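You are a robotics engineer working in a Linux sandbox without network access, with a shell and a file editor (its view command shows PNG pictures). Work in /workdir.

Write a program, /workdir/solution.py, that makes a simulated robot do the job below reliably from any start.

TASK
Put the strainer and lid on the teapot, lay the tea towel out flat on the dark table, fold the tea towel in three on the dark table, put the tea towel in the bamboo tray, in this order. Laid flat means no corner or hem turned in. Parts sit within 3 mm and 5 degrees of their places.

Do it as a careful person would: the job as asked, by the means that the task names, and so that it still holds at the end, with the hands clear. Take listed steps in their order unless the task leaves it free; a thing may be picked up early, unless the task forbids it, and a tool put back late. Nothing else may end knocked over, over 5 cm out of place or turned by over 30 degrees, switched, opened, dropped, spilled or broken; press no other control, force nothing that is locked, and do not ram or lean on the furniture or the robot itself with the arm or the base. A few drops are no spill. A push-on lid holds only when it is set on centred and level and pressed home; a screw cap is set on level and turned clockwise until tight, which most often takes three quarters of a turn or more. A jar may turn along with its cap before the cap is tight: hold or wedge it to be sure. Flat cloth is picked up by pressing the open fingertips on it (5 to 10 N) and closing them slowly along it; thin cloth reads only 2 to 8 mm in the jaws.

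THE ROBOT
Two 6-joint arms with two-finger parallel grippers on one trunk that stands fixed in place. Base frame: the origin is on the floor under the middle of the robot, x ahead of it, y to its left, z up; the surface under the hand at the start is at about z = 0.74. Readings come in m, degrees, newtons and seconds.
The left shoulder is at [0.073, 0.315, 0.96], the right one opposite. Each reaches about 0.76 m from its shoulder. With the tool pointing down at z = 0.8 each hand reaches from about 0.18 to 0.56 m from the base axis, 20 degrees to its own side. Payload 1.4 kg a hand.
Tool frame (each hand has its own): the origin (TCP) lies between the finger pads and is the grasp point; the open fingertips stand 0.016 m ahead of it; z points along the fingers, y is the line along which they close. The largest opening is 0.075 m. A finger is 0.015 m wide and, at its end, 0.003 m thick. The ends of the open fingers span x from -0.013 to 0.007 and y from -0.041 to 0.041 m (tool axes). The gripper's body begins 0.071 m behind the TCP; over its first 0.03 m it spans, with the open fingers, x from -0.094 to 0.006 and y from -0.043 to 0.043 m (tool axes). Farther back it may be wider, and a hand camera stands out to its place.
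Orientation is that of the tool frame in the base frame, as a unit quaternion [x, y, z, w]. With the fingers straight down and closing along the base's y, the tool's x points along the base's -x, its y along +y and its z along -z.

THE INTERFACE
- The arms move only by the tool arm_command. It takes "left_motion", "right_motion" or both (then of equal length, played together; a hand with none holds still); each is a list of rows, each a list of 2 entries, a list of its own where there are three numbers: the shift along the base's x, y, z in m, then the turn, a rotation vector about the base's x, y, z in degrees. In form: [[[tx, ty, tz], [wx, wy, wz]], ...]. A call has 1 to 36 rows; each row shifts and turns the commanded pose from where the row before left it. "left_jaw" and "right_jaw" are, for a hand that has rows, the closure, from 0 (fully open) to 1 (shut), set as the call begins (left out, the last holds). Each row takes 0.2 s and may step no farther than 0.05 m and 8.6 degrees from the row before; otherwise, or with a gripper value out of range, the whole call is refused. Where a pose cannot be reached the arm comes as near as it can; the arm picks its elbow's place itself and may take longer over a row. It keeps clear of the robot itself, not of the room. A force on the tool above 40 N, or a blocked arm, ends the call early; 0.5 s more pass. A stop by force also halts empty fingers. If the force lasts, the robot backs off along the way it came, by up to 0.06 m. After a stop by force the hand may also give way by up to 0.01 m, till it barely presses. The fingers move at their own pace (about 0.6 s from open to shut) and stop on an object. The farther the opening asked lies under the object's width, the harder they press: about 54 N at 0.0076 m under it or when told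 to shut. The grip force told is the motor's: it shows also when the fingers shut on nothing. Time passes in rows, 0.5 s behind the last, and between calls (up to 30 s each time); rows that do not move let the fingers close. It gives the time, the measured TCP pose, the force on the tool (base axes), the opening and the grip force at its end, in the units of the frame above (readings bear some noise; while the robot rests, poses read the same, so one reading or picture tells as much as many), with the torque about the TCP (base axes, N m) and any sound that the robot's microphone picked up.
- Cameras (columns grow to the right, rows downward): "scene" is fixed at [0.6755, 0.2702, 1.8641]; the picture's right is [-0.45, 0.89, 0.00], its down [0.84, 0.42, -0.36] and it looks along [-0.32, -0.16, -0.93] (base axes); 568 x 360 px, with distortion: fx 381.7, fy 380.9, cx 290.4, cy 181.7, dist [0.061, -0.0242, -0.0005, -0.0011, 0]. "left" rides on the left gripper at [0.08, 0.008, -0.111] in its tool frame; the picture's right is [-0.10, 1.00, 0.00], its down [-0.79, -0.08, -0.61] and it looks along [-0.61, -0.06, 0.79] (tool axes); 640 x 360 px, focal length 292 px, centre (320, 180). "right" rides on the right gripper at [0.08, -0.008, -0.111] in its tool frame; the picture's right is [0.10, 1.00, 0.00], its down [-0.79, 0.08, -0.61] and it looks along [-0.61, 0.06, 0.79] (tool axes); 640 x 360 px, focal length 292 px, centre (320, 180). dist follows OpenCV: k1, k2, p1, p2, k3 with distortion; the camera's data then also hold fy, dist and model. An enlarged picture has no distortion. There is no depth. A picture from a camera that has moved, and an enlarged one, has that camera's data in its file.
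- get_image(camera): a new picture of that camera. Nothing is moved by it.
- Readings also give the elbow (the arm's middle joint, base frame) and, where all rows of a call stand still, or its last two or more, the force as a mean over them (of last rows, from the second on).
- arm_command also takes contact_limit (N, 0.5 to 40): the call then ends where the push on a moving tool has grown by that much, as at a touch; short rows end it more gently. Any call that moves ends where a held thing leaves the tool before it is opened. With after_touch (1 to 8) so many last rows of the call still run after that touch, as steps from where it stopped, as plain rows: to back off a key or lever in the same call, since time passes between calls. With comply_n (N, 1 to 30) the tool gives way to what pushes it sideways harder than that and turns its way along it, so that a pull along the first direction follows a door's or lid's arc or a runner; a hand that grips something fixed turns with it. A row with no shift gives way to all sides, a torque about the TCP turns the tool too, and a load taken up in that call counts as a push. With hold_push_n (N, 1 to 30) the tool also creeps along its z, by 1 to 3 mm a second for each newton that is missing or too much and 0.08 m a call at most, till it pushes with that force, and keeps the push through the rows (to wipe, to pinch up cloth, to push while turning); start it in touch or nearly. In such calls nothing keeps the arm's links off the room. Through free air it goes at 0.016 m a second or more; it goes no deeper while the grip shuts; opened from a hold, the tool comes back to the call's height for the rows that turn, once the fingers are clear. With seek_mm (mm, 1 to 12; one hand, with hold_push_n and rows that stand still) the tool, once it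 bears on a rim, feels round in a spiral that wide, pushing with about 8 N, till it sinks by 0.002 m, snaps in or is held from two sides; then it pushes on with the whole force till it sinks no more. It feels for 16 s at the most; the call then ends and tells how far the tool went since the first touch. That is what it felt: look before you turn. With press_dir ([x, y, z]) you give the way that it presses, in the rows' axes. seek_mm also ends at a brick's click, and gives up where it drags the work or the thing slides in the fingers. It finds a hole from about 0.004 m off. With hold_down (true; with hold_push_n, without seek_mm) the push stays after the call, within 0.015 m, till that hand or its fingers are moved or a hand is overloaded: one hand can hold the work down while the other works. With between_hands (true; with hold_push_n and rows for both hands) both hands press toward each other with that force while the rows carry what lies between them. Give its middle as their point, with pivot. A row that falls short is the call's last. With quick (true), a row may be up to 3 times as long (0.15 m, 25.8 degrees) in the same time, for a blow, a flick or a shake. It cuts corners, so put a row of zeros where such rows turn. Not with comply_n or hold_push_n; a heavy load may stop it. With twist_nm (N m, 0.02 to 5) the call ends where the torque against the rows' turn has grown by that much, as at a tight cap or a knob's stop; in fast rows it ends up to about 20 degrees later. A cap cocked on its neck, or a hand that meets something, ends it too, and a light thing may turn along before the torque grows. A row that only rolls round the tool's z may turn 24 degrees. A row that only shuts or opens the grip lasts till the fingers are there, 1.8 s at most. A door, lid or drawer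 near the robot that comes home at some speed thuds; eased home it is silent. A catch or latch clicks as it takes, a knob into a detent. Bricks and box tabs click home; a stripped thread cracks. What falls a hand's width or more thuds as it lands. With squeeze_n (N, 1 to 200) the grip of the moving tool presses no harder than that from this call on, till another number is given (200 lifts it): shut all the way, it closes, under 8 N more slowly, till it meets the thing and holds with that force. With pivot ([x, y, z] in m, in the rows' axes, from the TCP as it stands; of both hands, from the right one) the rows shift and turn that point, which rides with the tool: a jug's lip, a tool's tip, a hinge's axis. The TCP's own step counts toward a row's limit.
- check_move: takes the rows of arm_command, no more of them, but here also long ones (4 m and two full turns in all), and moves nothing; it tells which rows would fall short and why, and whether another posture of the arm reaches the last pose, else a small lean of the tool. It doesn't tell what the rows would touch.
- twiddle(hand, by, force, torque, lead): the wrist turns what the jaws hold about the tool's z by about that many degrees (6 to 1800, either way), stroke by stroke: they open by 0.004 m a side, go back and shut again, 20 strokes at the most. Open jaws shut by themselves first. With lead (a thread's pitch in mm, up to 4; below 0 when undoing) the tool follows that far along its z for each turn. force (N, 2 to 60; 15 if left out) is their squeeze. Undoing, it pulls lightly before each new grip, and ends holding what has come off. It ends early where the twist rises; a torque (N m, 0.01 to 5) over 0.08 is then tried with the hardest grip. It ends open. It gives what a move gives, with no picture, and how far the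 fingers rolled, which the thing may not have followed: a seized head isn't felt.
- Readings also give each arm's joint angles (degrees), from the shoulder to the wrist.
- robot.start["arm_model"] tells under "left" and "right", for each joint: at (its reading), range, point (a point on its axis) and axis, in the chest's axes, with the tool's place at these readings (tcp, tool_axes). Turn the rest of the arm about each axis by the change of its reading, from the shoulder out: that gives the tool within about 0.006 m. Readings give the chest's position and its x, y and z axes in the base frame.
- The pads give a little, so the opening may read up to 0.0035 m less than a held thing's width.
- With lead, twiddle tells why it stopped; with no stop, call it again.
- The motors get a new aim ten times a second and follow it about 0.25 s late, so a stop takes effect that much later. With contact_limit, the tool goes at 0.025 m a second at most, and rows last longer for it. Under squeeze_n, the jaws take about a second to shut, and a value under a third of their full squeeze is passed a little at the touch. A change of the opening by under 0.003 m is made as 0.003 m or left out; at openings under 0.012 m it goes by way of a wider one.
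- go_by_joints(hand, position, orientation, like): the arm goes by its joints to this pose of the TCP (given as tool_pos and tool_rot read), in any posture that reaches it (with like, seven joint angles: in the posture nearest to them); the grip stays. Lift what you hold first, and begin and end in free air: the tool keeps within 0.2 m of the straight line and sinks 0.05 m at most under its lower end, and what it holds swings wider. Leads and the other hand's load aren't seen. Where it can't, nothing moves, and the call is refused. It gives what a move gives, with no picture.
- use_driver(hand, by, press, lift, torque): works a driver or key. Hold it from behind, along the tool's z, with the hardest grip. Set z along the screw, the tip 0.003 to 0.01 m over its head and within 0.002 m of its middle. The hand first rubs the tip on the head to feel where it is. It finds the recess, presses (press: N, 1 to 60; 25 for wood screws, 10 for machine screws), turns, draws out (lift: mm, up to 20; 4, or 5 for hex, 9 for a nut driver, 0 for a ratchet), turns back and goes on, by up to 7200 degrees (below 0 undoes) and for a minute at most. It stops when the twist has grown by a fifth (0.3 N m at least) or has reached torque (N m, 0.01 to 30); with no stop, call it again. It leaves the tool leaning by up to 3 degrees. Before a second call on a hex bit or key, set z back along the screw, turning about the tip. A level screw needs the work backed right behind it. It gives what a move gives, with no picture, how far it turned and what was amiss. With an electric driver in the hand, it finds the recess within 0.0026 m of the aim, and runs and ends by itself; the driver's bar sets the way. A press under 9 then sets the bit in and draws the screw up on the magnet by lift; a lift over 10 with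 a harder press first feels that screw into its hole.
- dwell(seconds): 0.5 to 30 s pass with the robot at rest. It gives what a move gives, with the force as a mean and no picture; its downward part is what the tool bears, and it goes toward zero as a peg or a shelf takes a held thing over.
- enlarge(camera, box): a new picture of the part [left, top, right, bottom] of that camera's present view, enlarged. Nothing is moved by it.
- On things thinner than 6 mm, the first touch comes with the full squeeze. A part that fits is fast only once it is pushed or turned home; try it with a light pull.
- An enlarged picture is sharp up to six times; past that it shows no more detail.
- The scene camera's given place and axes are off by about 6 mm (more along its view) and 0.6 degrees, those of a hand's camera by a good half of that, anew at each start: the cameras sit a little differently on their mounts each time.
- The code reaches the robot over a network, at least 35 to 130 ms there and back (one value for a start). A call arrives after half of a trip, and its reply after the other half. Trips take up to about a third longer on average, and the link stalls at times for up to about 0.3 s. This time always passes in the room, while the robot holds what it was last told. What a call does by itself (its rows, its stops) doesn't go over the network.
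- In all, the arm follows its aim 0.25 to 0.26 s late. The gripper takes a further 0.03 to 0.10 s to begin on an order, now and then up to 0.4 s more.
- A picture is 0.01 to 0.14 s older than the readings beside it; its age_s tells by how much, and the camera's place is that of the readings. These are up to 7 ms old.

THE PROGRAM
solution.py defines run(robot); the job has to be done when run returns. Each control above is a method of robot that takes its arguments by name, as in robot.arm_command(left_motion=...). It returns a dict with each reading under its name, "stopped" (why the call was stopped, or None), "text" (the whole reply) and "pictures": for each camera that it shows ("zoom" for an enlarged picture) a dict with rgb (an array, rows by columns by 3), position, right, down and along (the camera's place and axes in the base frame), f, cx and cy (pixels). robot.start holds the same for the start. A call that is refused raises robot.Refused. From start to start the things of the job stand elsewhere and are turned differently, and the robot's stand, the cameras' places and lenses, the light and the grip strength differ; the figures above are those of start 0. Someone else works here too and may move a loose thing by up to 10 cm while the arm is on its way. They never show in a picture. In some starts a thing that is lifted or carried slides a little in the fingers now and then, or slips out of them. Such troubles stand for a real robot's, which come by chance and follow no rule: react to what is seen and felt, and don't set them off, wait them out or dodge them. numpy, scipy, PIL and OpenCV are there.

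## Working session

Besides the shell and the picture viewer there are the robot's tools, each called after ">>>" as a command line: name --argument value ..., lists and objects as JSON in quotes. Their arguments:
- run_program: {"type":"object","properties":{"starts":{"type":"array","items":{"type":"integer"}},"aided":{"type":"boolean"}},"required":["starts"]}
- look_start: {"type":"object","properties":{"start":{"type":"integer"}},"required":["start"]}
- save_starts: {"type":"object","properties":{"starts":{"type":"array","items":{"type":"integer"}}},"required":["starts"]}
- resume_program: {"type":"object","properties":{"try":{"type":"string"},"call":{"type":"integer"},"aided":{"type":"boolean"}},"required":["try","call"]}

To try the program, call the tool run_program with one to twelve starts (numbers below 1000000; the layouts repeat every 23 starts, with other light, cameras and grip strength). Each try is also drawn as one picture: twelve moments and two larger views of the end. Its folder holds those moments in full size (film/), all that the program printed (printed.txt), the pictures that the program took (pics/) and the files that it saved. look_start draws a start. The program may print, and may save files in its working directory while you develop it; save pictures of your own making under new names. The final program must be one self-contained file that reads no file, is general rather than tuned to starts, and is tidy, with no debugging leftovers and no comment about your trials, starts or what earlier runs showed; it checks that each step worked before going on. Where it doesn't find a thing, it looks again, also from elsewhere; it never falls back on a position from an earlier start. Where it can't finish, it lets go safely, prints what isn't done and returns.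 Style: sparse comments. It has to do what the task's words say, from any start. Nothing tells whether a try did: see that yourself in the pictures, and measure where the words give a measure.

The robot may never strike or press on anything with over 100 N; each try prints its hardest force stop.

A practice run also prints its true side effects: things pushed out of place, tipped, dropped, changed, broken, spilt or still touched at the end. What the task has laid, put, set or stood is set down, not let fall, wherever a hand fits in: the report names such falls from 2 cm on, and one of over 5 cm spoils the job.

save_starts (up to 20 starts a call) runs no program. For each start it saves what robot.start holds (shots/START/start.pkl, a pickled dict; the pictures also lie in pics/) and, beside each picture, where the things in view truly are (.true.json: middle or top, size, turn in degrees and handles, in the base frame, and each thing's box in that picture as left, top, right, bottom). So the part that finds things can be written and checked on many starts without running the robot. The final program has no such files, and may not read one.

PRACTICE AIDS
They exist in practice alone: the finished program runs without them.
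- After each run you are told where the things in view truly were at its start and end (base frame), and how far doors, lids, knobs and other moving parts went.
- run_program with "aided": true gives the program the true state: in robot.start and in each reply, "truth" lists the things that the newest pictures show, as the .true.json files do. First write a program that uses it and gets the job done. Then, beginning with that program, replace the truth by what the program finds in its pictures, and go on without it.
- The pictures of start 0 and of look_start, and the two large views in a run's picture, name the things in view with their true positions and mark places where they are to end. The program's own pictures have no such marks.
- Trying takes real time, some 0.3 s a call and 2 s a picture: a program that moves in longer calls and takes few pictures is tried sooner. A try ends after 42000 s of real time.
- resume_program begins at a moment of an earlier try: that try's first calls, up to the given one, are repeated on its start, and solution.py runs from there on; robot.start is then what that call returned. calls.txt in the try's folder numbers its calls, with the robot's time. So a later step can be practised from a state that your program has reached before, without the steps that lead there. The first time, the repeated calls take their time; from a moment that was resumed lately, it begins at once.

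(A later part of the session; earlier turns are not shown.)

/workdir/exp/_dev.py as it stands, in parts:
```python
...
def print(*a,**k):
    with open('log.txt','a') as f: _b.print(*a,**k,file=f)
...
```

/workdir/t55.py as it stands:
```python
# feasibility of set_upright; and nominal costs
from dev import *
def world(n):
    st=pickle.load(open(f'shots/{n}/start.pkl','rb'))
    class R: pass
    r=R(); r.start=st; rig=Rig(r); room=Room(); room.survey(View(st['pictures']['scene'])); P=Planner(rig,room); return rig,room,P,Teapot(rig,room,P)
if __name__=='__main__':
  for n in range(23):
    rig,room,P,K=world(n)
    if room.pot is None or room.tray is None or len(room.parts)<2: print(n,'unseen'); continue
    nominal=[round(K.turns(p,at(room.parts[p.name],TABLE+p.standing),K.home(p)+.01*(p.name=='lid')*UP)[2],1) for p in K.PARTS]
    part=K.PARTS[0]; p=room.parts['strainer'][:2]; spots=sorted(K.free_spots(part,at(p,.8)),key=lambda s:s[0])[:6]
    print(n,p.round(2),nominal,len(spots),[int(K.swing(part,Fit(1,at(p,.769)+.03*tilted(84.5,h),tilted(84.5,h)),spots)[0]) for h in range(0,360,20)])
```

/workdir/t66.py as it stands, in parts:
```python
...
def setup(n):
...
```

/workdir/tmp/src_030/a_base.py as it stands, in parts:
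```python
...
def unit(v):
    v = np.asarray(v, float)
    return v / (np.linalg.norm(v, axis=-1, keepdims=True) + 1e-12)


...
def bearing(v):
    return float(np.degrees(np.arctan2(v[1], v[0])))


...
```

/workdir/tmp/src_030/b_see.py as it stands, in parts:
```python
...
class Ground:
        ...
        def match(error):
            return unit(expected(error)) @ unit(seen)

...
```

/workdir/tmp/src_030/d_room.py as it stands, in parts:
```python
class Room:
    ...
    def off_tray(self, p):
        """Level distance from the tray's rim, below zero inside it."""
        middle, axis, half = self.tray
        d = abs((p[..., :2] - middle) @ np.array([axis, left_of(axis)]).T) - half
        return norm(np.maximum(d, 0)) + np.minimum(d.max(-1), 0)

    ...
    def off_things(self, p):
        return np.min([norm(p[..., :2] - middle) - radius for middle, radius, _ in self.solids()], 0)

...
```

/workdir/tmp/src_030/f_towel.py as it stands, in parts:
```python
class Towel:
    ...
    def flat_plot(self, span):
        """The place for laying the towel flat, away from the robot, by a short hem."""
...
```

```bash
cd /workdir; grep -h -o "STOP .*" runs/0{19,20,21,22}_*/moves.txt | sed 's/[0-9.]\+/N/g' | cut -c1-150 | sort | uniq -c | sort -rn | head -20; echo; for d in runs/0{20,21,22}_*; do grep -H "left the tool" $d/moves.txt | cut -c1-260; done | head -30
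```

```text
     14 STOP stopped in row N (left hand): the held thing left the tool; the commanded pose is now the measured one
     13 STOP stopped in row N (right hand): the force on the tool passed its limit at N N (the readings are from after the stop); the commanded pose is now th
      8 STOP stopped in row N (right hand): the held thing left the tool; the commanded pose is now the measured one
      3 STOP stopped in row N (left hand): the force on the tool passed its limit at N N (the readings are from after the stop); the commanded pose is now the
      2 STOP stopped in row N (left hand): the held thing left the tool; the commanded pose is now the measured one !!heard: thud
      2 STOP stopped in row N (left hand): the force on the tool passed its limit at N N (the readings are from after the stop) (hand on the other arm); the c
      1 STOP stopped in row N (left hand): the arm was blocked (arm near the other arm); the commanded pose is now the measured one !!left hand out of reach, 
      1 STOP stopped in row N (left hand): the arm was blocked (arm near the other arm); the commanded pose is now the measured one

runs/020_start256/moves.txt:216 t=357 n=11 | l tip=[ 0.69  -0.006  1.155] lag=[ 9. -0.  9.] z=[ 0.9 -0.4 -0. ] F=[ 1. -2.  1.] w=2.4/52 | r tip=[ 0.694 -0.269  1.162] lag=[4. 6. 3.] z=[ 1.   0.1 -0.2] F=[ 1. -0.  1.] w=0.0/40 STOP stopped in row 11 (right hand
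runs/020_start258/moves.txt:62 t=97 n=1 | l tip=[0.39  0.037 0.746] lag=[ 6. -4.  7.] z=[ 0. -0. -1.] F=[0. 0. 0.] w=0.0/42 STOP stopped in row 1 (left hand): the held thing left the tool; the commanded pose is now the measured one
runs/020_start258/moves.txt:192 t=334 n=1 | l tip=[0.286 0.03  0.743] lag=[ 3. -3.  9.] z=[-0. -0. -1.] F=[-1.  0.  0.] w=0.0/25 STOP stopped in row 1 (left hand): the held thing left the tool; the commanded pose is now the measured one
runs/020_start265/moves.txt:106 t=179 n=14 | l tip=[0.482 0.154 1.152] lag=[286. -16.  -3.] z=[ 0.6 -0.4 -0.7] F=[ 0. -1. -0.] w=1.9/56 | r tip=[ 0.486 -0.126  1.162] lag=[286.   7. -11.] z=[ 0.8  0.2 -0.6] F=[ 1. -0.  1.] w=0.0/13 STOP stopped in row 4 (right
runs/020_start265/moves.txt:228 t=376 n=12 | l tip=[0.748 0.161 1.155] lag=[30. -5.  8.] z=[ 1.  -0.3 -0. ] F=[-1. -0.  1.] w=2.1/56 | r tip=[ 0.748 -0.132  1.163] lag=[28.  6.  1.] z=[0.9 0.3 0. ] F=[0. 0. 1.] w=0.0/40 STOP stopped in row 10 (right hand): the
runs/020_start273/moves.txt:57 t=93 n=11 | l tip=[ 0.264 -0.144  0.803] lag=[ 93. 110. 339.] z=[ 0.1 -0.2 -1. ] F=[-0.  0. -0.] w=0.0/44 | r tip=[ 0.358 -0.576  0.804] lag=[ -7. 162. 351.] z=[-0. -0. -1.] F=[ 1. -0. -1.] w=1.9/57 STOP stopped in row 3 (left ha
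runs/020_start273/moves.txt:118 t=196 n=11 | l tip=[ 0.463 -0.063  0.816] lag=[-97. -58. 335.] z=[-0.  -0.6 -0.8] F=[ 0. -0.  0.] w=0.0/41 | r tip=[ 0.294 -0.236  0.864] lag=[  62. -101.  289.] z=[ 0.2  0.1 -1. ] F=[ 1. -0.  0.] w=1.6/57 STOP stopped in row 4 
runs/021_start284/moves.txt:171 t=268 n=11 | l tip=[0.429 0.031 0.837] lag=[ 10. 102. 332.] z=[ 0.2  0.  -1. ] F=[ 0. -0. -0.] w=0.0/44 | r tip=[ 0.448 -0.406  0.837] lag=[ -3. 149. 332.] z=[-0.  0. -1.] F=[-1. -0. -0.] w=1.4/58 STOP stopped in row 4 (left han
runs/021_start284/moves.txt:253 t=432 n=13 | l tip=[0.512 0.068 0.779] lag=[ 28.   0. -33.] z=[ 0.2 -0.1 -1. ] F=[-0.  0.  0.] w=2.8/58 | r tip=[ 0.59  -0.378  0.776] lag=[ 29.   6. -32.] z=[ 0.3  0.4 -0.9] F=[-0. -0. -1.] w=0.0/34 STOP stopped in row 11 (righ
runs/021_start293/moves.txt:94 t=107 n=10 | l tip=[0.426 0.337 0.888] lag=[ 119. -114.   -5.] z=[ 0.3 -0.  -0.9] F=[ 2.  1. -0.] w=21.6/0 STOP stopped in row 4 (left hand): the held thing left the tool; the commanded pose is now the measured one
runs/021_start297/moves.txt:110 t=166 n=11 | l tip=[ 0.487 -0.023  0.857] lag=[-65.  21. 318.] z=[ 0.3 -0.3 -0.9] F=[ 0.  0. -1.] w=0.0/0 | r tip=[ 0.355 -0.225  0.856] lag=[ 57. -20. 325.] z=[ 0.   0.1 -1. ] F=[-0.  1.  1.] w=2.1/54 STOP stopped in row 4 (lef
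runs/022_start301/moves.txt:157 t=223 n=1 | l tip=[0.478 0.101 0.742] lag=[ 5. -2. 10.] z=[ 0. -0. -1.] F=[ 1.  0. -0.] w=0.7/0 STOP stopped in row 1 (left hand): the held thing left the tool; the commanded pose is now the measured one
runs/022_start303/moves.txt:108 t=147 n=1 | r tip=[ 0.35  -0.176  0.748] lag=[3. 3. 5.] z=[ 0.4 -0.  -0.9] F=[-1.  1.  1.] w=0.0/40 STOP stopped in row 1 (right hand): the held thing left the tool; the commanded pose is now the measured one
runs/022_start303/moves.txt:226 t=368 n=15 | l tip=[0.44  0.208 0.826] lag=[-149. -141.  350.] z=[ 0.1 -0.  -1. ] F=[-0.  0. -0.] w=1.0/0 | r tip=[ 0.473 -0.066  0.82 ] lag=[-214. -133.  355.] z=[ 0.2 -0.1 -1. ] F=[0. 1. 0.] w=1.9/57 STOP stopped in row 4 (lef
runs/022_start311/moves.txt:25 t=28 n=9 | l tip=[0.371 0.335 0.891] lag=[120.  59. -12.] z=[ 0.2  0.  -1. ] F=[2. 1. 1.] w=20.6/0 STOP stopped in row 4 (left hand): the held thing left the tool; the commanded pose is now the measured one !!heard: thud
runs/022_start311/moves.txt:173 t=369 n=1 | r tip=[ 0.497 -0.172  0.743] lag=[5. 1. 9.] z=[-0.  0. -1.] F=[-1.  0. -0.] w=0.0/18 STOP stopped in row 1 (right hand): the held thing left the tool; the commanded pose is now the measured one
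runs/022_start312/moves.txt:142 t=198 n=14 | l tip=[0.454 0.088 0.831] lag=[-171.   35.  343.] z=[ 0.1 -0.  -1. ] F=[ 1. -1. -0.] w=0.9/0 | r tip=[ 0.401 -0.165  0.834] lag=[-124.   39.  342.] z=[ 0.1 -0.  -1. ] F=[0. 0. 0.] w=2.0/55 STOP stopped in row 4 (lef
runs/022_start318/moves.txt:131 t=183 n=1 | l tip=[0.386 0.17  1.177] lag=[-1.  1. -2.] z=[ 0.6 -0.4 -0.7] F=[-0.  0. -1.] w=1.0/0 | r tip=[ 0.386 -0.171  1.175] lag=[-1. -2. -3.] z=[ 0.6  0.5 -0.6] F=[ 0.  0. -0.] w=2.2/15 STOP stopped in row 1 (left hand): t
runs/022_start319/moves.txt:128 t=183 n=1 | r tip=[ 0.296 -0.327  0.746] lag=[ 2. -1.  4.] z=[-0.  0. -1.] F=[-3.  0.  1.] w=0.5/0 STOP stopped in row 1 (right hand): the held thing left the tool; the commanded pose is now the measured one
```

```bash
cd /workdir; for d in runs/0{20,21,22}_*; do grep -H "MISHAP" $d/log.txt | cut -c1-120; done | head -50; cat t64.py | head -40; cat t66.py
```

```text
runs/020_start254/log.txt:   lay MISHAP t 101.2
runs/020_start254/log.txt:   trail_out MISHAP t 101.2
runs/020_start254/log.txt:   lay MISHAP t 135.0
runs/020_start254/log.txt:   trail_out MISHAP t 135.0
runs/020_start254/log.txt:   lay MISHAP t 163.5
runs/020_start254/log.txt:   trail_out MISHAP t 163.5
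runs/020_start254/log.txt:   stretch MISHAP t 337.0
runs/020_start256/log.txt:   lay_flat MISHAP t 356.8
runs/020_start258/log.txt:   lay MISHAP t 113.1
runs/020_start265/log.txt:   lay_flat MISHAP t 179.2
runs/020_start265/log.txt:   lay_flat MISHAP t 375.7
runs/021_start279/log.txt:   align MISHAP t 39.1
runs/021_start279/log.txt:   put_on MISHAP t 39.1
runs/021_start279/log.txt:   take MISHAP t 60.1
runs/021_start279/log.txt:   put_on MISHAP t 60.1
runs/021_start279/log.txt:   take MISHAP t 80.7
runs/021_start279/log.txt:   put_on MISHAP t 80.7
runs/021_start279/log.txt:   take MISHAP t 102.7
runs/021_start279/log.txt:   put_on MISHAP t 102.7
runs/021_start279/log.txt:   take MISHAP t 125.2
runs/021_start279/log.txt:   put_on MISHAP t 125.2
runs/021_start279/log.txt:   take MISHAP t 147.2
runs/021_start279/log.txt:   put_on MISHAP t 147.2
runs/021_start279/log.txt:   take MISHAP t 168.2
runs/021_start279/log.txt:   put_on MISHAP t 168.2
runs/021_start279/log.txt:   take MISHAP t 191.5
runs/021_start279/log.txt:   put_on MISHAP t 191.5
runs/021_start279/log.txt:   take MISHAP t 213.8
runs/021_start279/log.txt:   put_on MISHAP t 213.8
runs/021_start279/log.txt:   take MISHAP t 237.3
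runs/021_start279/log.txt:   put_on MISHAP t 237.3
runs/021_start284/log.txt:   lay MISHAP t 432.0
runs/021_start287/log.txt:   take MISHAP t 30.2
runs/021_start287/log.txt:   put_on MISHAP t 30.2
runs/021_start293/log.txt:   put_on MISHAP t 83.7
runs/021_start293/log.txt:   align MISHAP t 106.8
runs/021_start293/log.txt:   put_on MISHAP t 106.8
runs/021_start293/log.txt:   take MISHAP t 184.0
runs/021_start293/log.txt:   put_on MISHAP t 184.0
runs/021_start295/log.txt:   align MISHAP t 41.8
runs/021_start295/log.txt:   put_on MISHAP t 41.8
runs/021_start296/log.txt:   take MISHAP t 63.3
runs/021_start296/log.txt:   put_on MISHAP t 63.3
runs/022_start309/log.txt:   take MISHAP t 40.9
runs/022_start309/log.txt:   put_on MISHAP t 40.9
runs/022_start309/log.txt:   set_upright MISHAP t 88.8
runs/022_start309/log.txt:   lay MISHAP t 274.0
runs/022_start309/log.txt:   trail_out MISHAP t 274.0
runs/022_start309/log.txt:   lay MISHAP t 333.3
runs/022_start309/log.txt:   trail_out MISHAP t 333.3
from t55 import *
import json
def world2(n):
    for m in (n,n+23):
        try: rig,room,P,K=world(m)
        except FileNotFoundError: continue
        if room.pot is not None and room.tray is not None: break
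    else:
        rig,room,P,K=world(n); T=json.load(open(glob.glob(f'shots/{n}/pics/*scene.true.json')[0])); T=T if isinstance(T,list) else T.get('things',T)
        for t in T:
            if t['name']=='teapot' and room.pot is None: room.pot=np.array(t['centre'][:2]); room.pot_axis=heading(t['turn'])
    room.lift('lid'); room.lift('strainer'); room.pot_top=TABLE+.115
    return rig,room,P
if __name__=='__main__':
  for n in range(23):
    rig,room,P=world2(n)
    print(n,'near %.3f'%room.near,'ends',room.ends.round(2),'pot',room.pot.round(2),round(bearing(room.pot_axis))%180,'tray',room.tray[0].round(2),round(bearing(room.tray[1])))
# kinematics of S (lay_end), far pinch and A (lay_flat) on all layouts
from t12 import *
from t64 import world2
import io,contextlib
def setup(n):
    rig0,room,_=world2(n); start.update(rig0.robot.start); start['stopped']=None; start['text']=''
    f=Fake(); f.arms=rig0.arms; rig=Rig(f); P=Planner(rig,room); T=Towel(rig,room,P); rig.width=lambda h:.002
    W=[]; ac=f.arm_command
    def g(**a):
        P0={h:(np.array(f.st[h+'_tool_pos']),Rotation.from_quat(f.st[h+'_tool_rot']).as_matrix()) for h in HANDS}
        for k in range(len(a.get('left_motion') or a['right_motion'])):
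            P0={h:(P0[h][0]+a[h+'_motion'][k][0],turn(a[h+'_motion'][k][1])@P0[h][1]) if h+'_motion' in a else P0[h] for h in HANDS}
            body=[(room.clearance(p+P.BODY[:,:3]@R.T)-P.BODY[:,3]).min() for p,R in P0.values()]
            W.append((norm(np.subtract(*[p+R@f.arms[h].wrist for h,(p,R) in P0.items()])),min(f.arms[h].margin(*P0[h])[1] for h in HANDS),min(body)))
        return ac(**a)
    f.arm_command=g
    return rig,room,P,T,W
if __name__=='__main__':
  for n in map(int,sys.argv[1:]) if sys.argv[1:] else range(23):
    rig,room,P,T,W=setup(n); out=[]; t0=time.time()
    def snap(t):
        out.append(f"{t} {rig.tip('left')[:2].round(2)} z"+' '.join(str(rig.rot(h)[:,2].round(1)) for h in HANDS)+' in'+' '.join(str((rig.rot(h)@T.grips[h].T@at(T.corners[h].inward,0)).round(1)) for h in HANDS))
    T.snap=snap; T.stretch=lambda:.276; T.variant=lambda n,o:o[-1]
    def take(pick):
        rots,c=P.grips({h:T.ways(pick,h)[0] for h in HANDS}); T.corners=pick
        P.travel({h:(at(pick[h].tip+.015*pick[h].inward,TABLE),rots[h]) for h in HANDS}); T.grips=rots; W.clear()
        return f"grip {c:.1f} "+' '.join('ang%.0f lean%.0f'%(np.degrees(np.arccos(abs(rots[h][:2,1]@pick[h].inward))),np.degrees(np.arccos(-rots[h][2,2]))) for h in HANDS)
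    with contextlib.redirect_stdout(io.StringIO()):
        spots,trail=T.interim_plot(.276,0.21,0.025,range(-40,41,8),[((0.21,0.145),(0.21,-0.145))]); c1=T.cost
        take({h:Corner(spots[h]+.04*trail,unit(trail-SIDE[h]*left_of(trail)),1,h=='left') for h in HANDS}); T.spread(False); w1=np.min(W,0).round(3); n1=len(W)
        g=take({h:Corner(spots[h]+.21*trail,unit(-trail-SIDE[h]*left_of(trail)),1,True) for h in HANDS}); T.spread(True); w2=np.min(W,0).round(3)
        s2,t2=T.flat_plot(.276)
    print(n,f"S {c1:.1f} {spots['left'].round(2)} {bearing(trail):.0f} {w1} n{n1} | {g} | A {T.cost:.1f} {s2['left'].round(2)} {bearing(-t2):.0f} {w2} n{len(W)} cpu{time.time()-t0:.0f}")
    if sys.argv[1:]: print('    '+'\n    '.join(out))
```

```bash
cd /workdir; for x in "022_start303 226" "022_start312 142" "022_start318 131" "021_start297 110" "021_start284 171" "022_start319 128" "022_start301 157"; do set -- $x; echo == $x; awk -v n=$2 '$1>=n-2 && $1<=n+5' runs/$1/moves.txt | sed 's/lag=\[[^]]*\]//g; s/z=\[[^]]*\]//g; s/; the commanded.*//' | cut -c1-200; done
```

```text
== 022_start303 226
224 t=359 n=8 | l tip=[0.447 0.212 0.738]   F=[ 5. -0. 10.] w=37.4/0 | r tip=[ 0.483 -0.058  0.739]   F=[ 4.  2. 10.] w=37.8/0 
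225 t=365 n=2 | l tip=[0.443 0.212 0.737]   F=[-1.  1.  9.] w=1.4/2 | r tip=[ 0.479 -0.061  0.739]   F=[ 2.  1. 10.] w=1.9/57 
226 t=368 n=15 | l tip=[0.44  0.208 0.826]   F=[-0.  0. -0.] w=1.0/0 | r tip=[ 0.473 -0.066  0.82 ]   F=[0. 1. 0.] w=1.9/57 STOP stopped in row 4 (left hand): the held thing left the tool
227 t=371 n=13 | l tip=[0.301 0.061 1.176]   F=[ 0.  3. -6.] w=1.0/0 | r tip=[ 0.267 -0.182  1.174]   F=[-0.  2. -1.] w=1.9/57 
228 t=372 n=1 | l tip=[0.304 0.078 1.183]   F=[ 1. -2.  2.] w=1.0/0 | r tip=[ 0.265 -0.198  1.177]   F=[-1.  3. -7.] w=1.9/57 
229 t=373 n=1 | l tip=[0.307 0.096 1.183]   F=[-0. -2.  1.] w=1.0/0 | r tip=[ 0.263 -0.215  1.177]   F=[ 0.  3. -1.] w=1.9/57 
230 t=373 n=1 | l tip=[0.309 0.114 1.184]   F=[ 0. -2.  2.] w=1.0/0 | r tip=[ 0.259 -0.232  1.179]   F=[-1.  3. -4.] w=1.9/57 
231 t=374 n=1 | l tip=[0.313 0.132 1.183]   F=[ 0. -1.  1.] w=1.0/0 | r tip=[ 0.256 -0.25   1.18 ]   F=[-0.  3. -3.] w=1.9/57 
== 022_start312 142
140 t=190 n=7 | l tip=[0.457 0.091 0.736]   F=[ 6. -3.  9.] w=37.4/0 | r tip=[ 0.411 -0.165  0.736]   F=[ 2.  0. 10.] w=37.7/0 
141 t=195 n=2 | l tip=[0.454 0.091 0.736]   F=[ 2. -0.  8.] w=1.7/3 | r tip=[ 0.406 -0.166  0.735]   F=[2. 1. 8.] w=2.0/55 
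142 t=198 n=14 | l tip=[0.454 0.088 0.831]   F=[ 1. -1. -0.] w=0.9/0 | r tip=[ 0.401 -0.165  0.834]   F=[0. 0. 0.] w=2.0/55 STOP stopped in row 4 (left hand): the held thing left the tool
143 t=201 n=12 | l tip=[0.287 0.116 1.178]   F=[-1.  1. -6.] w=0.9/0 | r tip=[ 0.288 -0.118  1.175]   F=[-0. -2. -4.] w=2.0/55 
144 t=202 n=1 | l tip=[0.289 0.135 1.182]   F=[ 1. -3.  6.] w=0.9/0 | r tip=[ 0.287 -0.134  1.178]   F=[0. 3. 4.] w=2.0/55 
145 t=203 n=1 | l tip=[0.289 0.152 1.185]   F=[ 1. -2.  2.] w=0.9/0 | r tip=[ 0.288 -0.152  1.179]   F=[0. 1. 1.] w=2.0/55 
146 t=204 n=1 | l tip=[0.29  0.172 1.184]   F=[-0. -3.  2.] w=0.9/0 | r tip=[ 0.287 -0.171  1.179]   F=[0. 3. 4.] w=2.0/55 
147 t=204 n=1 | l tip=[0.291 0.19  1.183]   F=[-1. -2. -1.] w=0.9/0 | r tip=[ 0.288 -0.19   1.178]   F=[ 1.  3. -1.] w=2.0/55 
== 022_start318 131
129 t=181 n=1 | l tip=[0.386 0.134 1.176]   F=[ 0. -3.  1.] w=2.0/4 | r tip=[ 0.385 -0.134  1.175]   F=[-1.  1. -0.] w=2.2/14 
130 t=182 n=1 | l tip=[0.383 0.141 1.178]   F=[ 2. -3.  4.] w=2.2/7 | r tip=[ 0.384 -0.142  1.177]   F=[2. 4. 2.] w=2.2/15 
131 t=183 n=1 | l tip=[0.386 0.17  1.177]   F=[-0.  0. -1.] w=1.0/0 | r tip=[ 0.386 -0.171  1.175]   F=[ 0.  0. -0.] w=2.2/15 STOP stopped in row 1 (left hand): the held thing left the tool
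132 t=185 n=8 | l tip=[0.601 0.063 1.089]   F=[ 0. -0.  2.] w=1.0/0 | r tip=[ 0.716 -0.256  1.078]   F=[-15.  -0.  -6.] w=2.2/14 
134 t=190 n=13 | l tip=[ 0.253 -0.064  0.773]   F=[-1.  4.  2.] w=1.0/0 | r tip=[ 0.376 -0.385  0.776]   F=[3. 0. 1.] w=2.2/14 
135 t=191 n=1 | l tip=[ 0.254 -0.065  0.774]   F=[-0.  1. -0.] w=52.8/0 | r tip=[ 0.373 -0.385  0.774]   F=[1. 0. 1.] w=52.0/0 
136 t=192 n=3 | l tip=[ 0.253 -0.059  0.823]   F=[ 1. -1. -2.] w=52.8/0 | r tip=[ 0.369 -0.385  0.825]   F=[ 1. -0. -2.] w=52.0/0 
== 021_start297 110
108 t=158 n=8 | l tip=[ 0.48  -0.026  0.741]   F=[ 0. -0. 12.] w=45.1/0 
109 t=164 n=2 | l tip=[ 0.487 -0.026  0.742]   F=[-2.  2.  9.] w=1.9/10 
110 t=166 n=11 | l tip=[ 0.487 -0.023  0.857]   F=[ 0.  0. -1.] w=0.0/0 | r tip=[ 0.355 -0.225  0.856]   F=[-0.  1.  1.] w=2.1/54 STOP stopped in row 4 (left hand): the held thing left the tool
111 t=170 n=17 | l tip=[0.185 0.539 0.972]   F=[3. 4. 2.] w=0.0/0 
112 t=173 n=10 | r tip=[ 0.399 -0.111  1.188]   F=[3. 2. 6.] w=2.3/55 
113 t=175 n=4 | r tip=[0.45  0.003 1.237]   F=[6. 6. 8.] w=2.3/54 
115 t=180 n=18 | r tip=[ 0.45  -0.493  0.749]   F=[-5.  4.  1.] w=2.3/55 
== 021_start284 171
169 t=260 n=7 | l tip=[0.435 0.026 0.739]   F=[ 6. -3. 10.] w=37.5/0 | r tip=[ 0.459 -0.409  0.744]   F=[ 6. -2.  9.] w=37.8/0 
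170 t=265 n=2 | l tip=[0.432 0.026 0.739]   F=[-0.  0.  8.] w=1.7/3 | r tip=[ 0.452 -0.409  0.743]   F=[-1. -1. 10.] w=1.4/58 
171 t=268 n=11 | l tip=[0.429 0.031 0.837]   F=[ 0. -0. -0.] w=0.0/44 | r tip=[ 0.448 -0.406  0.837]   F=[-1. -0. -0.] w=1.4/58 STOP stopped in row 4 (left hand): the held thing left the tool
172 t=272 n=18 | l tip=[0.186 0.539 0.97 ]   F=[-3. -6. -4.] w=0.0/45 
173 t=275 n=9 | r tip=[ 0.456 -0.165  1.181]   F=[5. 1. 6.] w=1.4/58 
174 t=276 n=6 | r tip=[0.466 0.078 1.237]   F=[-6. -4. -5.] w=1.4/58 
176 t=282 n=18 | r tip=[ 0.464 -0.418  0.747]   F=[0. 0. 1.] w=1.4/58 
== 022_start319 128
126 t=176 n=5 | r tip=[ 0.298 -0.329  0.735]   F=[-4. -1.  8.] w=37.2/0 
127 t=182 n=2 | r tip=[ 0.298 -0.329  0.735]   F=[-1.  0.  8.] w=1.0/4 
128 t=183 n=1 | r tip=[ 0.296 -0.327  0.746]   F=[-3.  0.  1.] w=0.5/0 STOP stopped in row 1 (right hand): the held thing left the tool
129 t=184 n=4 | r tip=[ 0.301 -0.329  0.761]   F=[ 4. -1. -3.] w=37.4/0 
130 t=186 n=5 | r tip=[ 0.299 -0.33   0.735]   F=[0. 0. 8.] w=37.4/0 
131 t=188 n=2 | r tip=[ 0.297 -0.33   0.735]   F=[ 1. -0.  6.] w=1.7/57 
132 t=191 n=14 | r tip=[ 0.323 -0.195  1.188]   F=[-1. -1. -6.] w=1.6/57 
133 t=193 n=4 | r tip=[ 0.349 -0.057  1.238]   F=[ -3.  -4. -10.] w=1.6/57 
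== 022_start301 157
155 t=216 n=8 | l tip=[0.487 0.096 0.738]   F=[ 6. -1. 10.] w=37.4/0 | r tip=[ 0.397 -0.157  0.737]   F=[2. 0. 8.] w=37.2/0 
156 t=221 n=2 | l tip=[0.484 0.098 0.737]   F=[-3.  2.  9.] w=1.2/2 | r tip=[ 0.404 -0.153  0.738]   F=[ 1. -0.  7.] w=2.6/18 
157 t=223 n=1 | l tip=[0.478 0.101 0.742]   F=[ 1.  0. -0.] w=0.7/0 STOP stopped in row 1 (left hand): the held thing left the tool
158 t=224 n=4 | l tip=[0.483 0.097 0.759]   F=[ 9. -4. -2.] w=37.7/0 
159 t=226 n=7 | l tip=[0.484 0.096 0.739]   F=[ 6. -2. 11.] w=37.6/0 
160 t=228 n=2 | l tip=[0.487 0.09  0.74 ]   F=[ 3. -2.  7.] w=1.6/57 
161 t=233 n=15 | l tip=[0.288 0.118 1.178]   F=[-0.  2. -4.] w=1.4/57 | r tip=[ 0.285 -0.109  1.193]   F=[-2. -1. -3.] w=2.6/19 
162 t=234 n=1 | l tip=[0.287 0.133 1.18 ]   F=[-0. -4.  6.] w=1.4/57 | r tip=[ 0.285 -0.125  1.196]   F=[-1.  2. -5.] w=2.6/19 
```

```bash
cd /workdir; cat > t73.py <<'E'
import re,glob,sys,collections
rows=[]
for f in sorted(sum((glob.glob(f'runs/{r}_*/moves.txt') for r in sys.argv[1:]),[])):
    L=[]
    for l in open(f):
        m=re.match(r'(\d+) t=(\d+) n=(\d+)',l)
        if not m: continue
        hs={a:(float(z),float(w),float(g)) for a,z,w,g in re.findall(r'\| (\w) tip=\[\s*\S+\s+\S+\s+(\S+?)\s*\].*?w=([\d.]+)/(-?\d+)',l)}
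        L.append((int(m[1]),int(m[2]),int(m[3]),hs,'left the tool' in l))
    for h in 'lr':
        S=[(c,t,n,hs[h],lost) for c,t,n,hs,lost in L if h in hs]
        for i in range(1,len(S)-4):
            if S[i][2]==2 and S[i-1][3][1]>25 and S[i][3][1]<9 and S[i][3][0]<.76:
                rows.append((S[i][3][2],f[5:17],h,S[i][0],S[i][1]-S[i-1][1],[f"{s[3][1]}/{s[3][2]:.0f}"+'!'*s[4] for s in S[i:i+5]]))
rows.sort()
print(len(rows))
for r in rows:
    if r[0]<45 and float(r[5][0].split('/')[0])>.6: print(r)
print(collections.Counter(r[4] for r in rows))
E
python3 t73.py 021 022
```

```text
431
(2.0, '022_start301', 'l', 156, 5, ['1.2/2', '0.7/0!', '37.7/0', '37.6/0', '1.6/57'])
(2.0, '022_start303', 'l', 225, 6, ['1.4/2', '1.0/0!', '1.0/0', '1.0/0', '1.0/0'])
(3.0, '021_start284', 'l', 170, 5, ['1.7/3', '0.0/44!', '0.0/45', '38.1/0', '38.1/0'])
(3.0, '022_start312', 'l', 141, 5, ['1.7/3', '0.9/0!', '0.9/0', '0.9/0', '0.9/0'])
(4.0, '022_start319', 'r', 127, 6, ['1.0/4', '0.5/0!', '37.4/0', '37.4/0', '1.7/57'])
(6.0, '021_start276', 'l', 148, 6, ['7.6/6', '4.0/50', '4.0/50', '4.0/50', '52.2/0'])
(6.0, '021_start276', 'r', 191, 6, ['3.6/6', '2.5/54', '2.5/54', '2.5/54', '2.5/54'])
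(6.0, '021_start291', 'l', 136, 6, ['7.0/6', '2.0/47', '2.0/47', '2.0/47', '2.0/47'])
(6.0, '021_start297', 'l', 157, 6, ['6.5/6', '2.1/49', '2.1/49', '2.1/49', '2.1/50'])
(6.0, '022_start309', 'l', 185, 6, ['4.8/6', '0.0/51', '0.0/51', '0.0/50', '0.0/50'])
(6.0, '022_start312', 'l', 87, 6, ['7.0/6', '3.2/54', '3.2/53', '3.2/52', '52.2/0'])
(6.0, '022_start312', 'l', 205, 6, ['3.8/6', '1.7/55', '1.7/55', '1.7/55', '1.7/55'])
(6.0, '022_start313', 'l', 90, 6, ['3.2/6', '3.2/6', '3.2/6', '3.2/6', '3.6/8'])
(7.0, '021_start296', 'r', 264, 6, ['2.8/7', '2.8/6', '2.8/7', '2.8/7', '2.8/6'])
(7.0, '022_start306', 'r', 235, 6, ['7.2/7', '4.2/57', '4.0/57', '4.0/57', '4.0/57'])
(7.0, '022_start313', 'r', 189, 5, ['2.8/7', '2.8/7', '2.8/7', '2.8/7', '2.8/6'])
(8.0, '022_start299', 'l', 155, 6, ['4.5/8', '1.9/54', '1.9/54', '1.9/54', '1.9/54'])
(8.0, '022_start299', 'l', 194, 6, ['2.6/8', '2.6/8', '2.6/8', '2.6/8', '2.6/8'])
(8.0, '022_start307', 'l', 216, 5, ['7.6/8', '3.2/50', '3.2/51', '3.2/51', '3.0/51'])
(8.0, '022_start307', 'r', 216, 5, ['7.6/8', '2.0/46', '2.0/46', '2.0/46', '2.0/46'])
(8.0, '022_start318', 'l', 127, 6, ['2.6/8', '1.8/4', '2.0/4', '2.2/7', '1.0/0!'])
(8.0, '022_start318', 'l', 228, 6, ['2.8/8', '2.2/5', '2.2/5', '52.0/0', '52.0/0'])
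(9.0, '021_start287', 'l', 179, 6, ['2.7/9', '2.7/9', '2.7/9', '2.7/8', '52.8/0'])
(9.0, '022_start303', 'r', 189, 6, ['2.9/9', '1.4/57', '1.4/57', '1.4/56', '1.4/57'])
(10.0, '021_start280', 'r', 89, 6, ['4.8/10', '2.4/58', '2.4/57', '2.3/57', '52.7/0'])
(10.0, '021_start280', 'r', 125, 6, ['2.8/10', '2.8/10', '2.8/10', '2.8/11', '2.8/10'])
(10.0, '021_start291', 'l', 107, 7, ['2.0/10', '2.0/9', '2.0/8', '2.0/8', '2.0/8'])
(10.0, '021_start297', 'l', 109, 6, ['1.9/10', '0.0/0!', '0.0/0', '37.2/0', '37.2/0'])
(10.0, '022_start299', 'r', 219, 6, ['3.5/10', '3.2/8', '3.2/8', '52.2/0', '52.2/0'])
(10.0, '022_start313', 'l', 141, 5, ['3.0/10', '3.0/10', '3.0/10', '3.0/9', '2.8/9'])
(11.0, '022_start306', 'r', 174, 6, ['2.8/11', '2.6/9', '2.6/9', '2.4/9', '2.2/7'])
(11.0, '022_start313', 'l', 75, 6, ['4.2/11', '2.2/55', '2.2/55', '2.2/55', '52.8/0'])
(12.0, '022_start313', 'l', 189, 5, ['4.8/12', '3.6/6', '3.6/6', '3.6/6', '3.6/6'])
(13.0, '022_start306', 'r', 199, 6, ['2.6/13', '2.0/9', '1.8/10', '52.8/0', '52.8/0'])
(13.0, '022_start318', 'r', 228, 6, ['2.4/13', '2.4/12', '2.4/12', '52.8/0', '52.8/0'])
(13.0, '022_start320', 'r', 228, 5, ['3.2/13', '3.2/13', '3.2/12', '3.2/12', '52.5/0'])
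(14.0, '021_start291', 'l', 223, 8, ['2.7/14', '2.7/13', '2.7/13', '2.7/14', '2.7/13'])
(14.0, '022_start303', 'r', 152, 6, ['2.6/14', '2.4/14', '2.4/13', '2.4/14', '2.4/13'])
(15.0, '021_start287', 'l', 242, 6, ['3.9/15', '3.0/9', '3.0/10', '3.0/10', '3.0/9'])
(15.0, '021_start291', 'r', 158, 6, ['2.3/15', '2.3/14', '2.3/15', '2.3/15', '2.3/15'])
(15.0, '021_start295', 'l', 258, 6, ['2.1/15', '2.1/14', '2.1/15', '2.1/15', '2.1/14'])
(15.0, '022_start318', 'r', 127, 6, ['2.2/15', '2.2/15', '2.2/14', '2.2/15', '2.2/15!'])
(16.0, '021_start276', 'l', 131, 6, ['3.2/16', '3.2/15', '3.2/16', '3.2/15', '3.2/16'])
(16.0, '021_start288', 'l', 183, 6, ['1.5/16', '1.5/16', '1.5/15', '1.5/15', '1.5/15'])
(16.0, '021_start291', 'l', 179, 5, ['2.3/16', '2.0/15', '2.0/15', '2.0/15', '2.0/15'])
(16.0, '022_start320', 'r', 105, 6, ['2.2/16', '2.0/14', '2.0/14', '2.0/14', '2.0/14'])
(17.0, '021_start279', 'l', 125, 6, ['3.0/17', '2.7/16', '2.7/17', '3.0/17', '3.0/17'])
(17.0, '021_start288', 'l', 134, 6, ['1.7/17', '1.7/18', '1.7/17', '1.7/18', '1.7/17'])
(17.0, '022_start318', 'l', 95, 5, ['2.8/17', '2.8/18', '2.8/17', '2.8/18', '52.8/0'])
(18.0, '021_start276', 'l', 210, 6, ['2.5/18', '51.8/0', '52.2/0', '52.2/0', '37.1/0'])
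(18.0, '021_start291', 'l', 162, 6, ['2.3/18', '2.3/17', '2.3/17', '2.3/17', '2.3/17'])
(18.0, '021_start291', 'r', 87, 6, ['2.7/18', '2.7/18', '2.7/18', '2.7/17', '2.7/17'])
(18.0, '022_start301', 'r', 156, 5, ['2.6/18', '2.6/19', '2.6/19', '2.6/18', '2.6/19'])
(18.0, '022_start307', 'r', 134, 5, ['1.6/18', '1.6/18', '1.6/18', '1.6/18', '1.6/18'])
(18.0, '022_start307', 'r', 152, 6, ['2.0/18', '1.8/17', '1.8/18', '1.8/18', '1.8/18'])
(18.0, '022_start311', 'l', 100, 6, ['2.9/18', '2.9/17', '2.9/17', '2.6/18', '53.1/0'])
(18.0, '022_start319', 'r', 89, 6, ['4.6/18', '3.9/14', '3.9/15', '3.9/14', '3.9/14'])
(19.0, '021_start280', 'l', 163, 6, ['2.6/19', '2.6/19', '2.6/19', '2.6/18', '2.6/19'])
(19.0, '022_start307', 'l', 233, 6, ['3.6/19', '3.6/17', '3.6/17', '3.6/18', '2.8/13'])
(20.0, '022_start306', 'r', 119, 5, ['2.2/20', '1.6/16', '1.6/16', '1.6/16', '1.6/16'])
(21.0, '021_start276', 'l', 116, 5, ['6.8/21', '1.8/54', '1.8/53', '1.8/54', '52.6/0'])
(21.0, '021_start284', 'l', 89, 6, ['2.0/21', '2.0/22', '2.0/22', '2.0/21', '2.0/22'])
(21.0, '021_start295', 'l', 237, 5, ['2.9/21', '2.7/20', '2.7/21', '2.7/21', '2.7/20'])
(22.0, '021_start295', 'r', 193, 6, ['3.4/22', '2.7/18', '2.7/18', '2.7/18', '2.7/18'])
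(22.0, '022_start301', 'r', 85, 6, ['2.6/22', '2.6/22', '2.5/21', '2.2/19', '52.3/0'])
(22.0, '022_start306', 'r', 156, 6, ['2.2/22', '2.2/22', '2.2/22', '2.2/22', '2.2/22'])
(22.0, '022_start309', 'l', 226, 6, ['2.2/22', '1.7/18', '1.7/18', '1.7/19', '1.7/18'])
(23.0, '021_start295', 'l', 149, 6, ['2.7/23', '2.5/23', '2.5/23', '2.5/23', '2.5/23'])
(23.0, '022_start307', 'l', 152, 6, ['2.0/23', '2.0/22', '2.0/23', '2.0/23', '2.0/23'])
(23.0, '022_start318', 'r', 242, 5, ['6.4/23', '5.0/50', '75.0/0', '74.8/0', '7.2/39'])
(24.0, '021_start288', 'r', 223, 6, ['2.5/24', '2.3/23', '2.3/23', '2.5/24', '2.3/24'])
(24.0, '022_start301', 'l', 100, 5, ['2.5/24', '2.5/24', '2.5/24', '2.5/23', '2.5/24'])
(25.0, '022_start307', 'l', 100, 6, ['2.4/25', '2.4/24', '2.4/24', '2.4/25', '2.4/24'])
(25.0, '022_start309', 'r', 255, 6, ['3.1/25', '3.1/25', '3.1/25', '2.8/24', '52.1/0'])
(26.0, '021_start296', 'r', 134, 5, ['3.1/26', '52.1/0', '52.1/0', '52.1/0', '37.0/0'])
(26.0, '022_start307', 'r', 195, 6, ['3.2/26', '3.0/25', '3.0/25', '3.0/26', '3.0/25'])
(28.0, '022_start311', 'r', 176, 6, ['2.3/28', '2.3/28', '2.3/28', '2.3/27', '2.3/28'])
(29.0, '022_start303', 'l', 90, 6, ['2.2/29', '1.9/28', '1.9/28', '1.9/28', '2.1/28'])
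(33.0, '021_start276', 'l', 176, 2, ['7.6/33', '4.7/54', '4.7/54', '4.7/54', '52.2/0'])
(34.0, '022_start306', 'r', 137, 2, ['2.0/34', '1.8/57', '1.8/57', '1.8/57', '1.8/56'])
(36.0, '022_start319', 'r', 191, 2, ['2.3/36', '2.3/35', '2.3/36', '2.5/36', '52.4/0'])
(38.0, '021_start295', 'r', 215, 1, ['2.3/38', '2.3/38', '2.3/38', '2.3/38', '2.3/38'])
(38.0, '022_start301', 'r', 138, 2, ['2.0/38', '1.8/36', '1.8/37', '1.4/35', '1.4/35'])
(39.0, '022_start307', 'r', 85, 2, ['2.8/39', '2.8/39', '2.8/39', '2.8/38', '52.8/0'])
(39.0, '022_start311', 'l', 115, 2, ['2.0/39', '2.0/40', '2.0/40', '2.0/40', '2.0/39'])
(39.0, '022_start318', 'r', 246, 3, ['7.2/39', '6.2/34', '6.2/34', '5.6/32', '75.0/0'])
(40.0, '021_start276', 'l', 162, 2, ['6.1/40', '5.8/39', '5.8/38', '5.4/37', '52.6/0'])
(40.0, '021_start297', 'l', 140, 2, ['2.1/40', '1.7/39', '1.7/39', '1.7/38', '1.7/38'])
(41.0, '021_start284', 'l', 187, 2, ['2.0/41', '1.7/40', '1.7/40', '1.7/40', '1.7/40'])
(41.0, '021_start293', 'r', 288, 2, ['1.8/41', '1.8/40', '1.8/40', '1.8/39', '1.8/40'])
(41.0, '022_start299', 'r', 114, 2, ['2.6/41', '2.6/40', '2.6/40', '2.6/41', '2.6/41'])
(41.0, '022_start299', 'r', 241, 2, ['7.7/41', '7.4/40', '7.0/37', '6.7/36', '6.7/36'])
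(41.0, '022_start320', 'r', 256, 2, ['2.7/41', '2.0/37', '2.0/37', '2.0/37', '53.0/0'])
(42.0, '021_start279', 'l', 110, 2, ['1.9/42', '1.9/42', '1.9/41', '1.9/41', '52.9/0'])
(42.0, '022_start306', 'r', 217, 2, ['6.4/42', '5.8/39', '75.0/0', '74.8/0', '3.8/48'])
(42.0, '022_start312', 'r', 102, 2, ['8.1/42', '2.9/12', '2.9/12', '2.9/12', '2.9/12'])
(43.0, '021_start284', 'l', 204, 1, ['2.2/43', '2.2/44', '2.2/44', '2.2/44', '2.2/43'])
(43.0, '021_start296', 'r', 222, 1, ['2.0/43', '2.0/42', '2.0/42', '2.0/42', '2.0/42'])
(43.0, '022_start306', 'r', 213, 2, ['6.0/43', '5.8/42', '74.8/0', '74.6/0', '6.4/42'])
(44.0, '022_start301', 'l', 121, 1, ['1.9/44', '2.0/44', '2.0/44', '2.0/44', '1.9/44'])
(44.0, '022_start320', 'r', 242, 2, ['7.0/44', '2.5/20', '2.5/20', '2.5/20', '52.2/0'])
Counter({2: 146, 1: 144, 6: 98, 5: 32, 3: 8, 7: 2, 8: 1})
```

```bash
cd /workdir; cat > t74.py <<'E'
from t66 import *
for n in range(23):
    rig,room,P,T,W=setup(n)
    s,t=T.flat_plot(.276); m=(s['left']+s['right'])/2; ac=unit(s['left']-s['right'])
    near=room.near; a=np.linspace(0,.41,12)[:,None]
    R=m+a*t-.146*ac; L=m+a*t+.146*ac
    # strip about 0.13..0.27 from near hem after the slide
    x0=max(near,.25)+.02; sl=m+t*((m[0]-x0-np.array([.07,.14,.2]))/-t[0])[:,None]
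    print(n,'near %.3f cost %.1f far %s ang %.0f gap tray %.3f things %.3f | strip tray %.3f things %.3f'%(near,T.cost,m.round(2),bearing(-t),room.off_tray(R).min(),room.off_things(L).min(),room.off_tray(sl-.146*ac).min(),room.off_things(sl+.146*ac).min()),room.pot.round(2),room.tray[0].round(2),round(bearing(room.tray[1])))
E
python3 t74.py; grep -h "swing ->" runs/0{19,20,21,22}_*/log.txt | awk '{print $3}' | tr -d '(,' | sed 's/np.float64//; s/)//' | sort -n | tr '\n' ' '
```

```text
0 near 0.204 cost 1.1 far [0.72 0.03] ang -0 gap tray 0.076 things 0.247 | strip tray 0.076 things 0.249 [0.41 0.51] [ 0.43 -0.31] 0
1 near 0.244 cost 3.7 far [ 0.73 -0.13] ang 4 gap tray 0.033 things 0.074 | strip tray 0.034 things 0.165 [0.64 0.13] [ 0.47 -0.46] 0
2 near 0.236 cost 1.1 far [ 0.71 -0.01] ang -0 gap tray 0.127 things 0.126 | strip tray 0.127 things 0.137 [0.48 0.33] [ 0.46 -0.41] 0
3 near 0.192 cost 1.2 far [ 0.73 -0.09] ang 4 gap tray 0.074 things 0.050 | strip tray 0.075 things 0.051 [0.52 0.14] [ 0.41 -0.45] 0
4 near 0.194 cost 8.2 far [ 0.73 -0.07] ang -0 gap tray 0.013 things 0.022 | strip tray 0.013 things 0.082 [0.63 0.16] [ 0.41 -0.35] 0
5 near 0.210 cost 1.0 far [0.72 0.  ] ang -0 gap tray 0.116 things 0.080 | strip tray 0.116 things 0.080 [0.46 0.32] [ 0.43 -0.38] 0
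6 near 0.194 cost 1.1 far [ 0.71 -0.04] ang -0 gap tray 0.149 things 0.055 | strip tray 0.149 things 0.072 [0.55 0.25] [ 0.41 -0.46] 0
7 near 0.288 cost 1.1 far [0.72 0.02] ang -0 gap tray 0.157 things 0.064 | strip tray 0.157 things 0.085 [0.58 0.32] [ 0.51 -0.41] 0
8 near 0.298 cost 1.3 far [ 0.73 -0.04] ang -0 gap tray 0.045 things 0.036 | strip tray 0.045 things 0.034 [0.55 0.22] [ 0.52 -0.36] 0
9 near 0.242 cost 1.1 far [0.72 0.  ] ang -0 gap tray 0.096 things 0.098 | strip tray 0.096 things 0.133 [0.56 0.34] [ 0.47 -0.37] 0
10 near 0.190 cost 1.2 far [ 0.71 -0.01] ang -0 gap tray 0.182 things 0.095 | strip tray 0.183 things 0.095 [0.45 0.3 ] [ 0.4  -0.46] -1
11 near 0.230 cost 1.1 far [0.72 0.02] ang -0 gap tray 0.049 things 0.049 | strip tray 0.049 things 0.051 [0.39 0.26] [ 0.45 -0.3 ] 0
12 near 0.308 cost 1.2 far [0.74 0.03] ang -0 gap tray 0.070 things 0.172 | strip tray 0.070 things 0.173 [0.5 0.4] [ 0.53 -0.31] 0
13 near 0.246 cost 1.2 far [0.72 0.  ] ang -4 gap tray 0.051 things 0.056 | strip tray 0.062 things 0.082 [0.59 0.3 ] [ 0.46 -0.3 ] 0
14 near 0.240 cost 1.4 far [ 0.73 -0.07] ang -0 gap tray 0.059 things 0.066 | strip tray 0.059 things 0.116 [0.56 0.23] [ 0.46 -0.4 ] 0
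15 near 0.246 cost 8.4 far [ 0.72 -0.18] ang 4 gap tray 0.031 things 0.032 | strip tray 0.033 things 0.120 [0.61 0.08] [ 0.46 -0.5 ] -1
16 near 0.204 cost 1.1 far [ 0.72 -0.03] ang -0 gap tray 0.122 things 0.133 | strip tray 0.122 things 0.133 [0.53 0.31] [ 0.42 -0.42] 0
17 near 0.276 cost 1.4 far [ 0.74 -0.07] ang -0 gap tray 0.133 things 0.063 | strip tray 0.133 things 0.094 [0.53 0.21] [ 0.5  -0.47] 0
18 near 0.304 cost 1.2 far [0.73 0.05] ang -0 gap tray 0.099 things 0.186 | strip tray 0.099 things 0.216 [0.6  0.45] [ 0.52 -0.31] 0
19 near 0.194 cost 1.0 far [0.71 0.  ] ang -0 gap tray 0.068 things 0.211 | strip tray 0.068 things 0.212 [0.41 0.45] [ 0.41 -0.33] 0
20 near 0.196 cost 3.3 far [ 0.73 -0.15] ang 8 gap tray 0.028 things 0.022 | strip tray 0.030 things 0.023 [0.39 0.03] [ 0.41 -0.49] 0
21 near 0.296 cost 2.0 far [ 0.74 -0.13] ang 4 gap tray 0.030 things 0.048 | strip tray 0.035 things 0.053 [0.47 0.1 ] [ 0.51 -0.46] -1
22 near 0.284 cost 1.1 far [0.71 0.  ] ang -0 gap tray 0.152 things 0.065 | strip tray 0.152 things 0.105 [0.56 0.29] [ 0.5  -0.42] 0
1.2 1.2 1.2 1.3 1.7 1.8 1.8 4.2 4.3 4.9 6.1 6.3 4959.1 5277.1 5317.2 5353.7 5373.9 5412.3 
```

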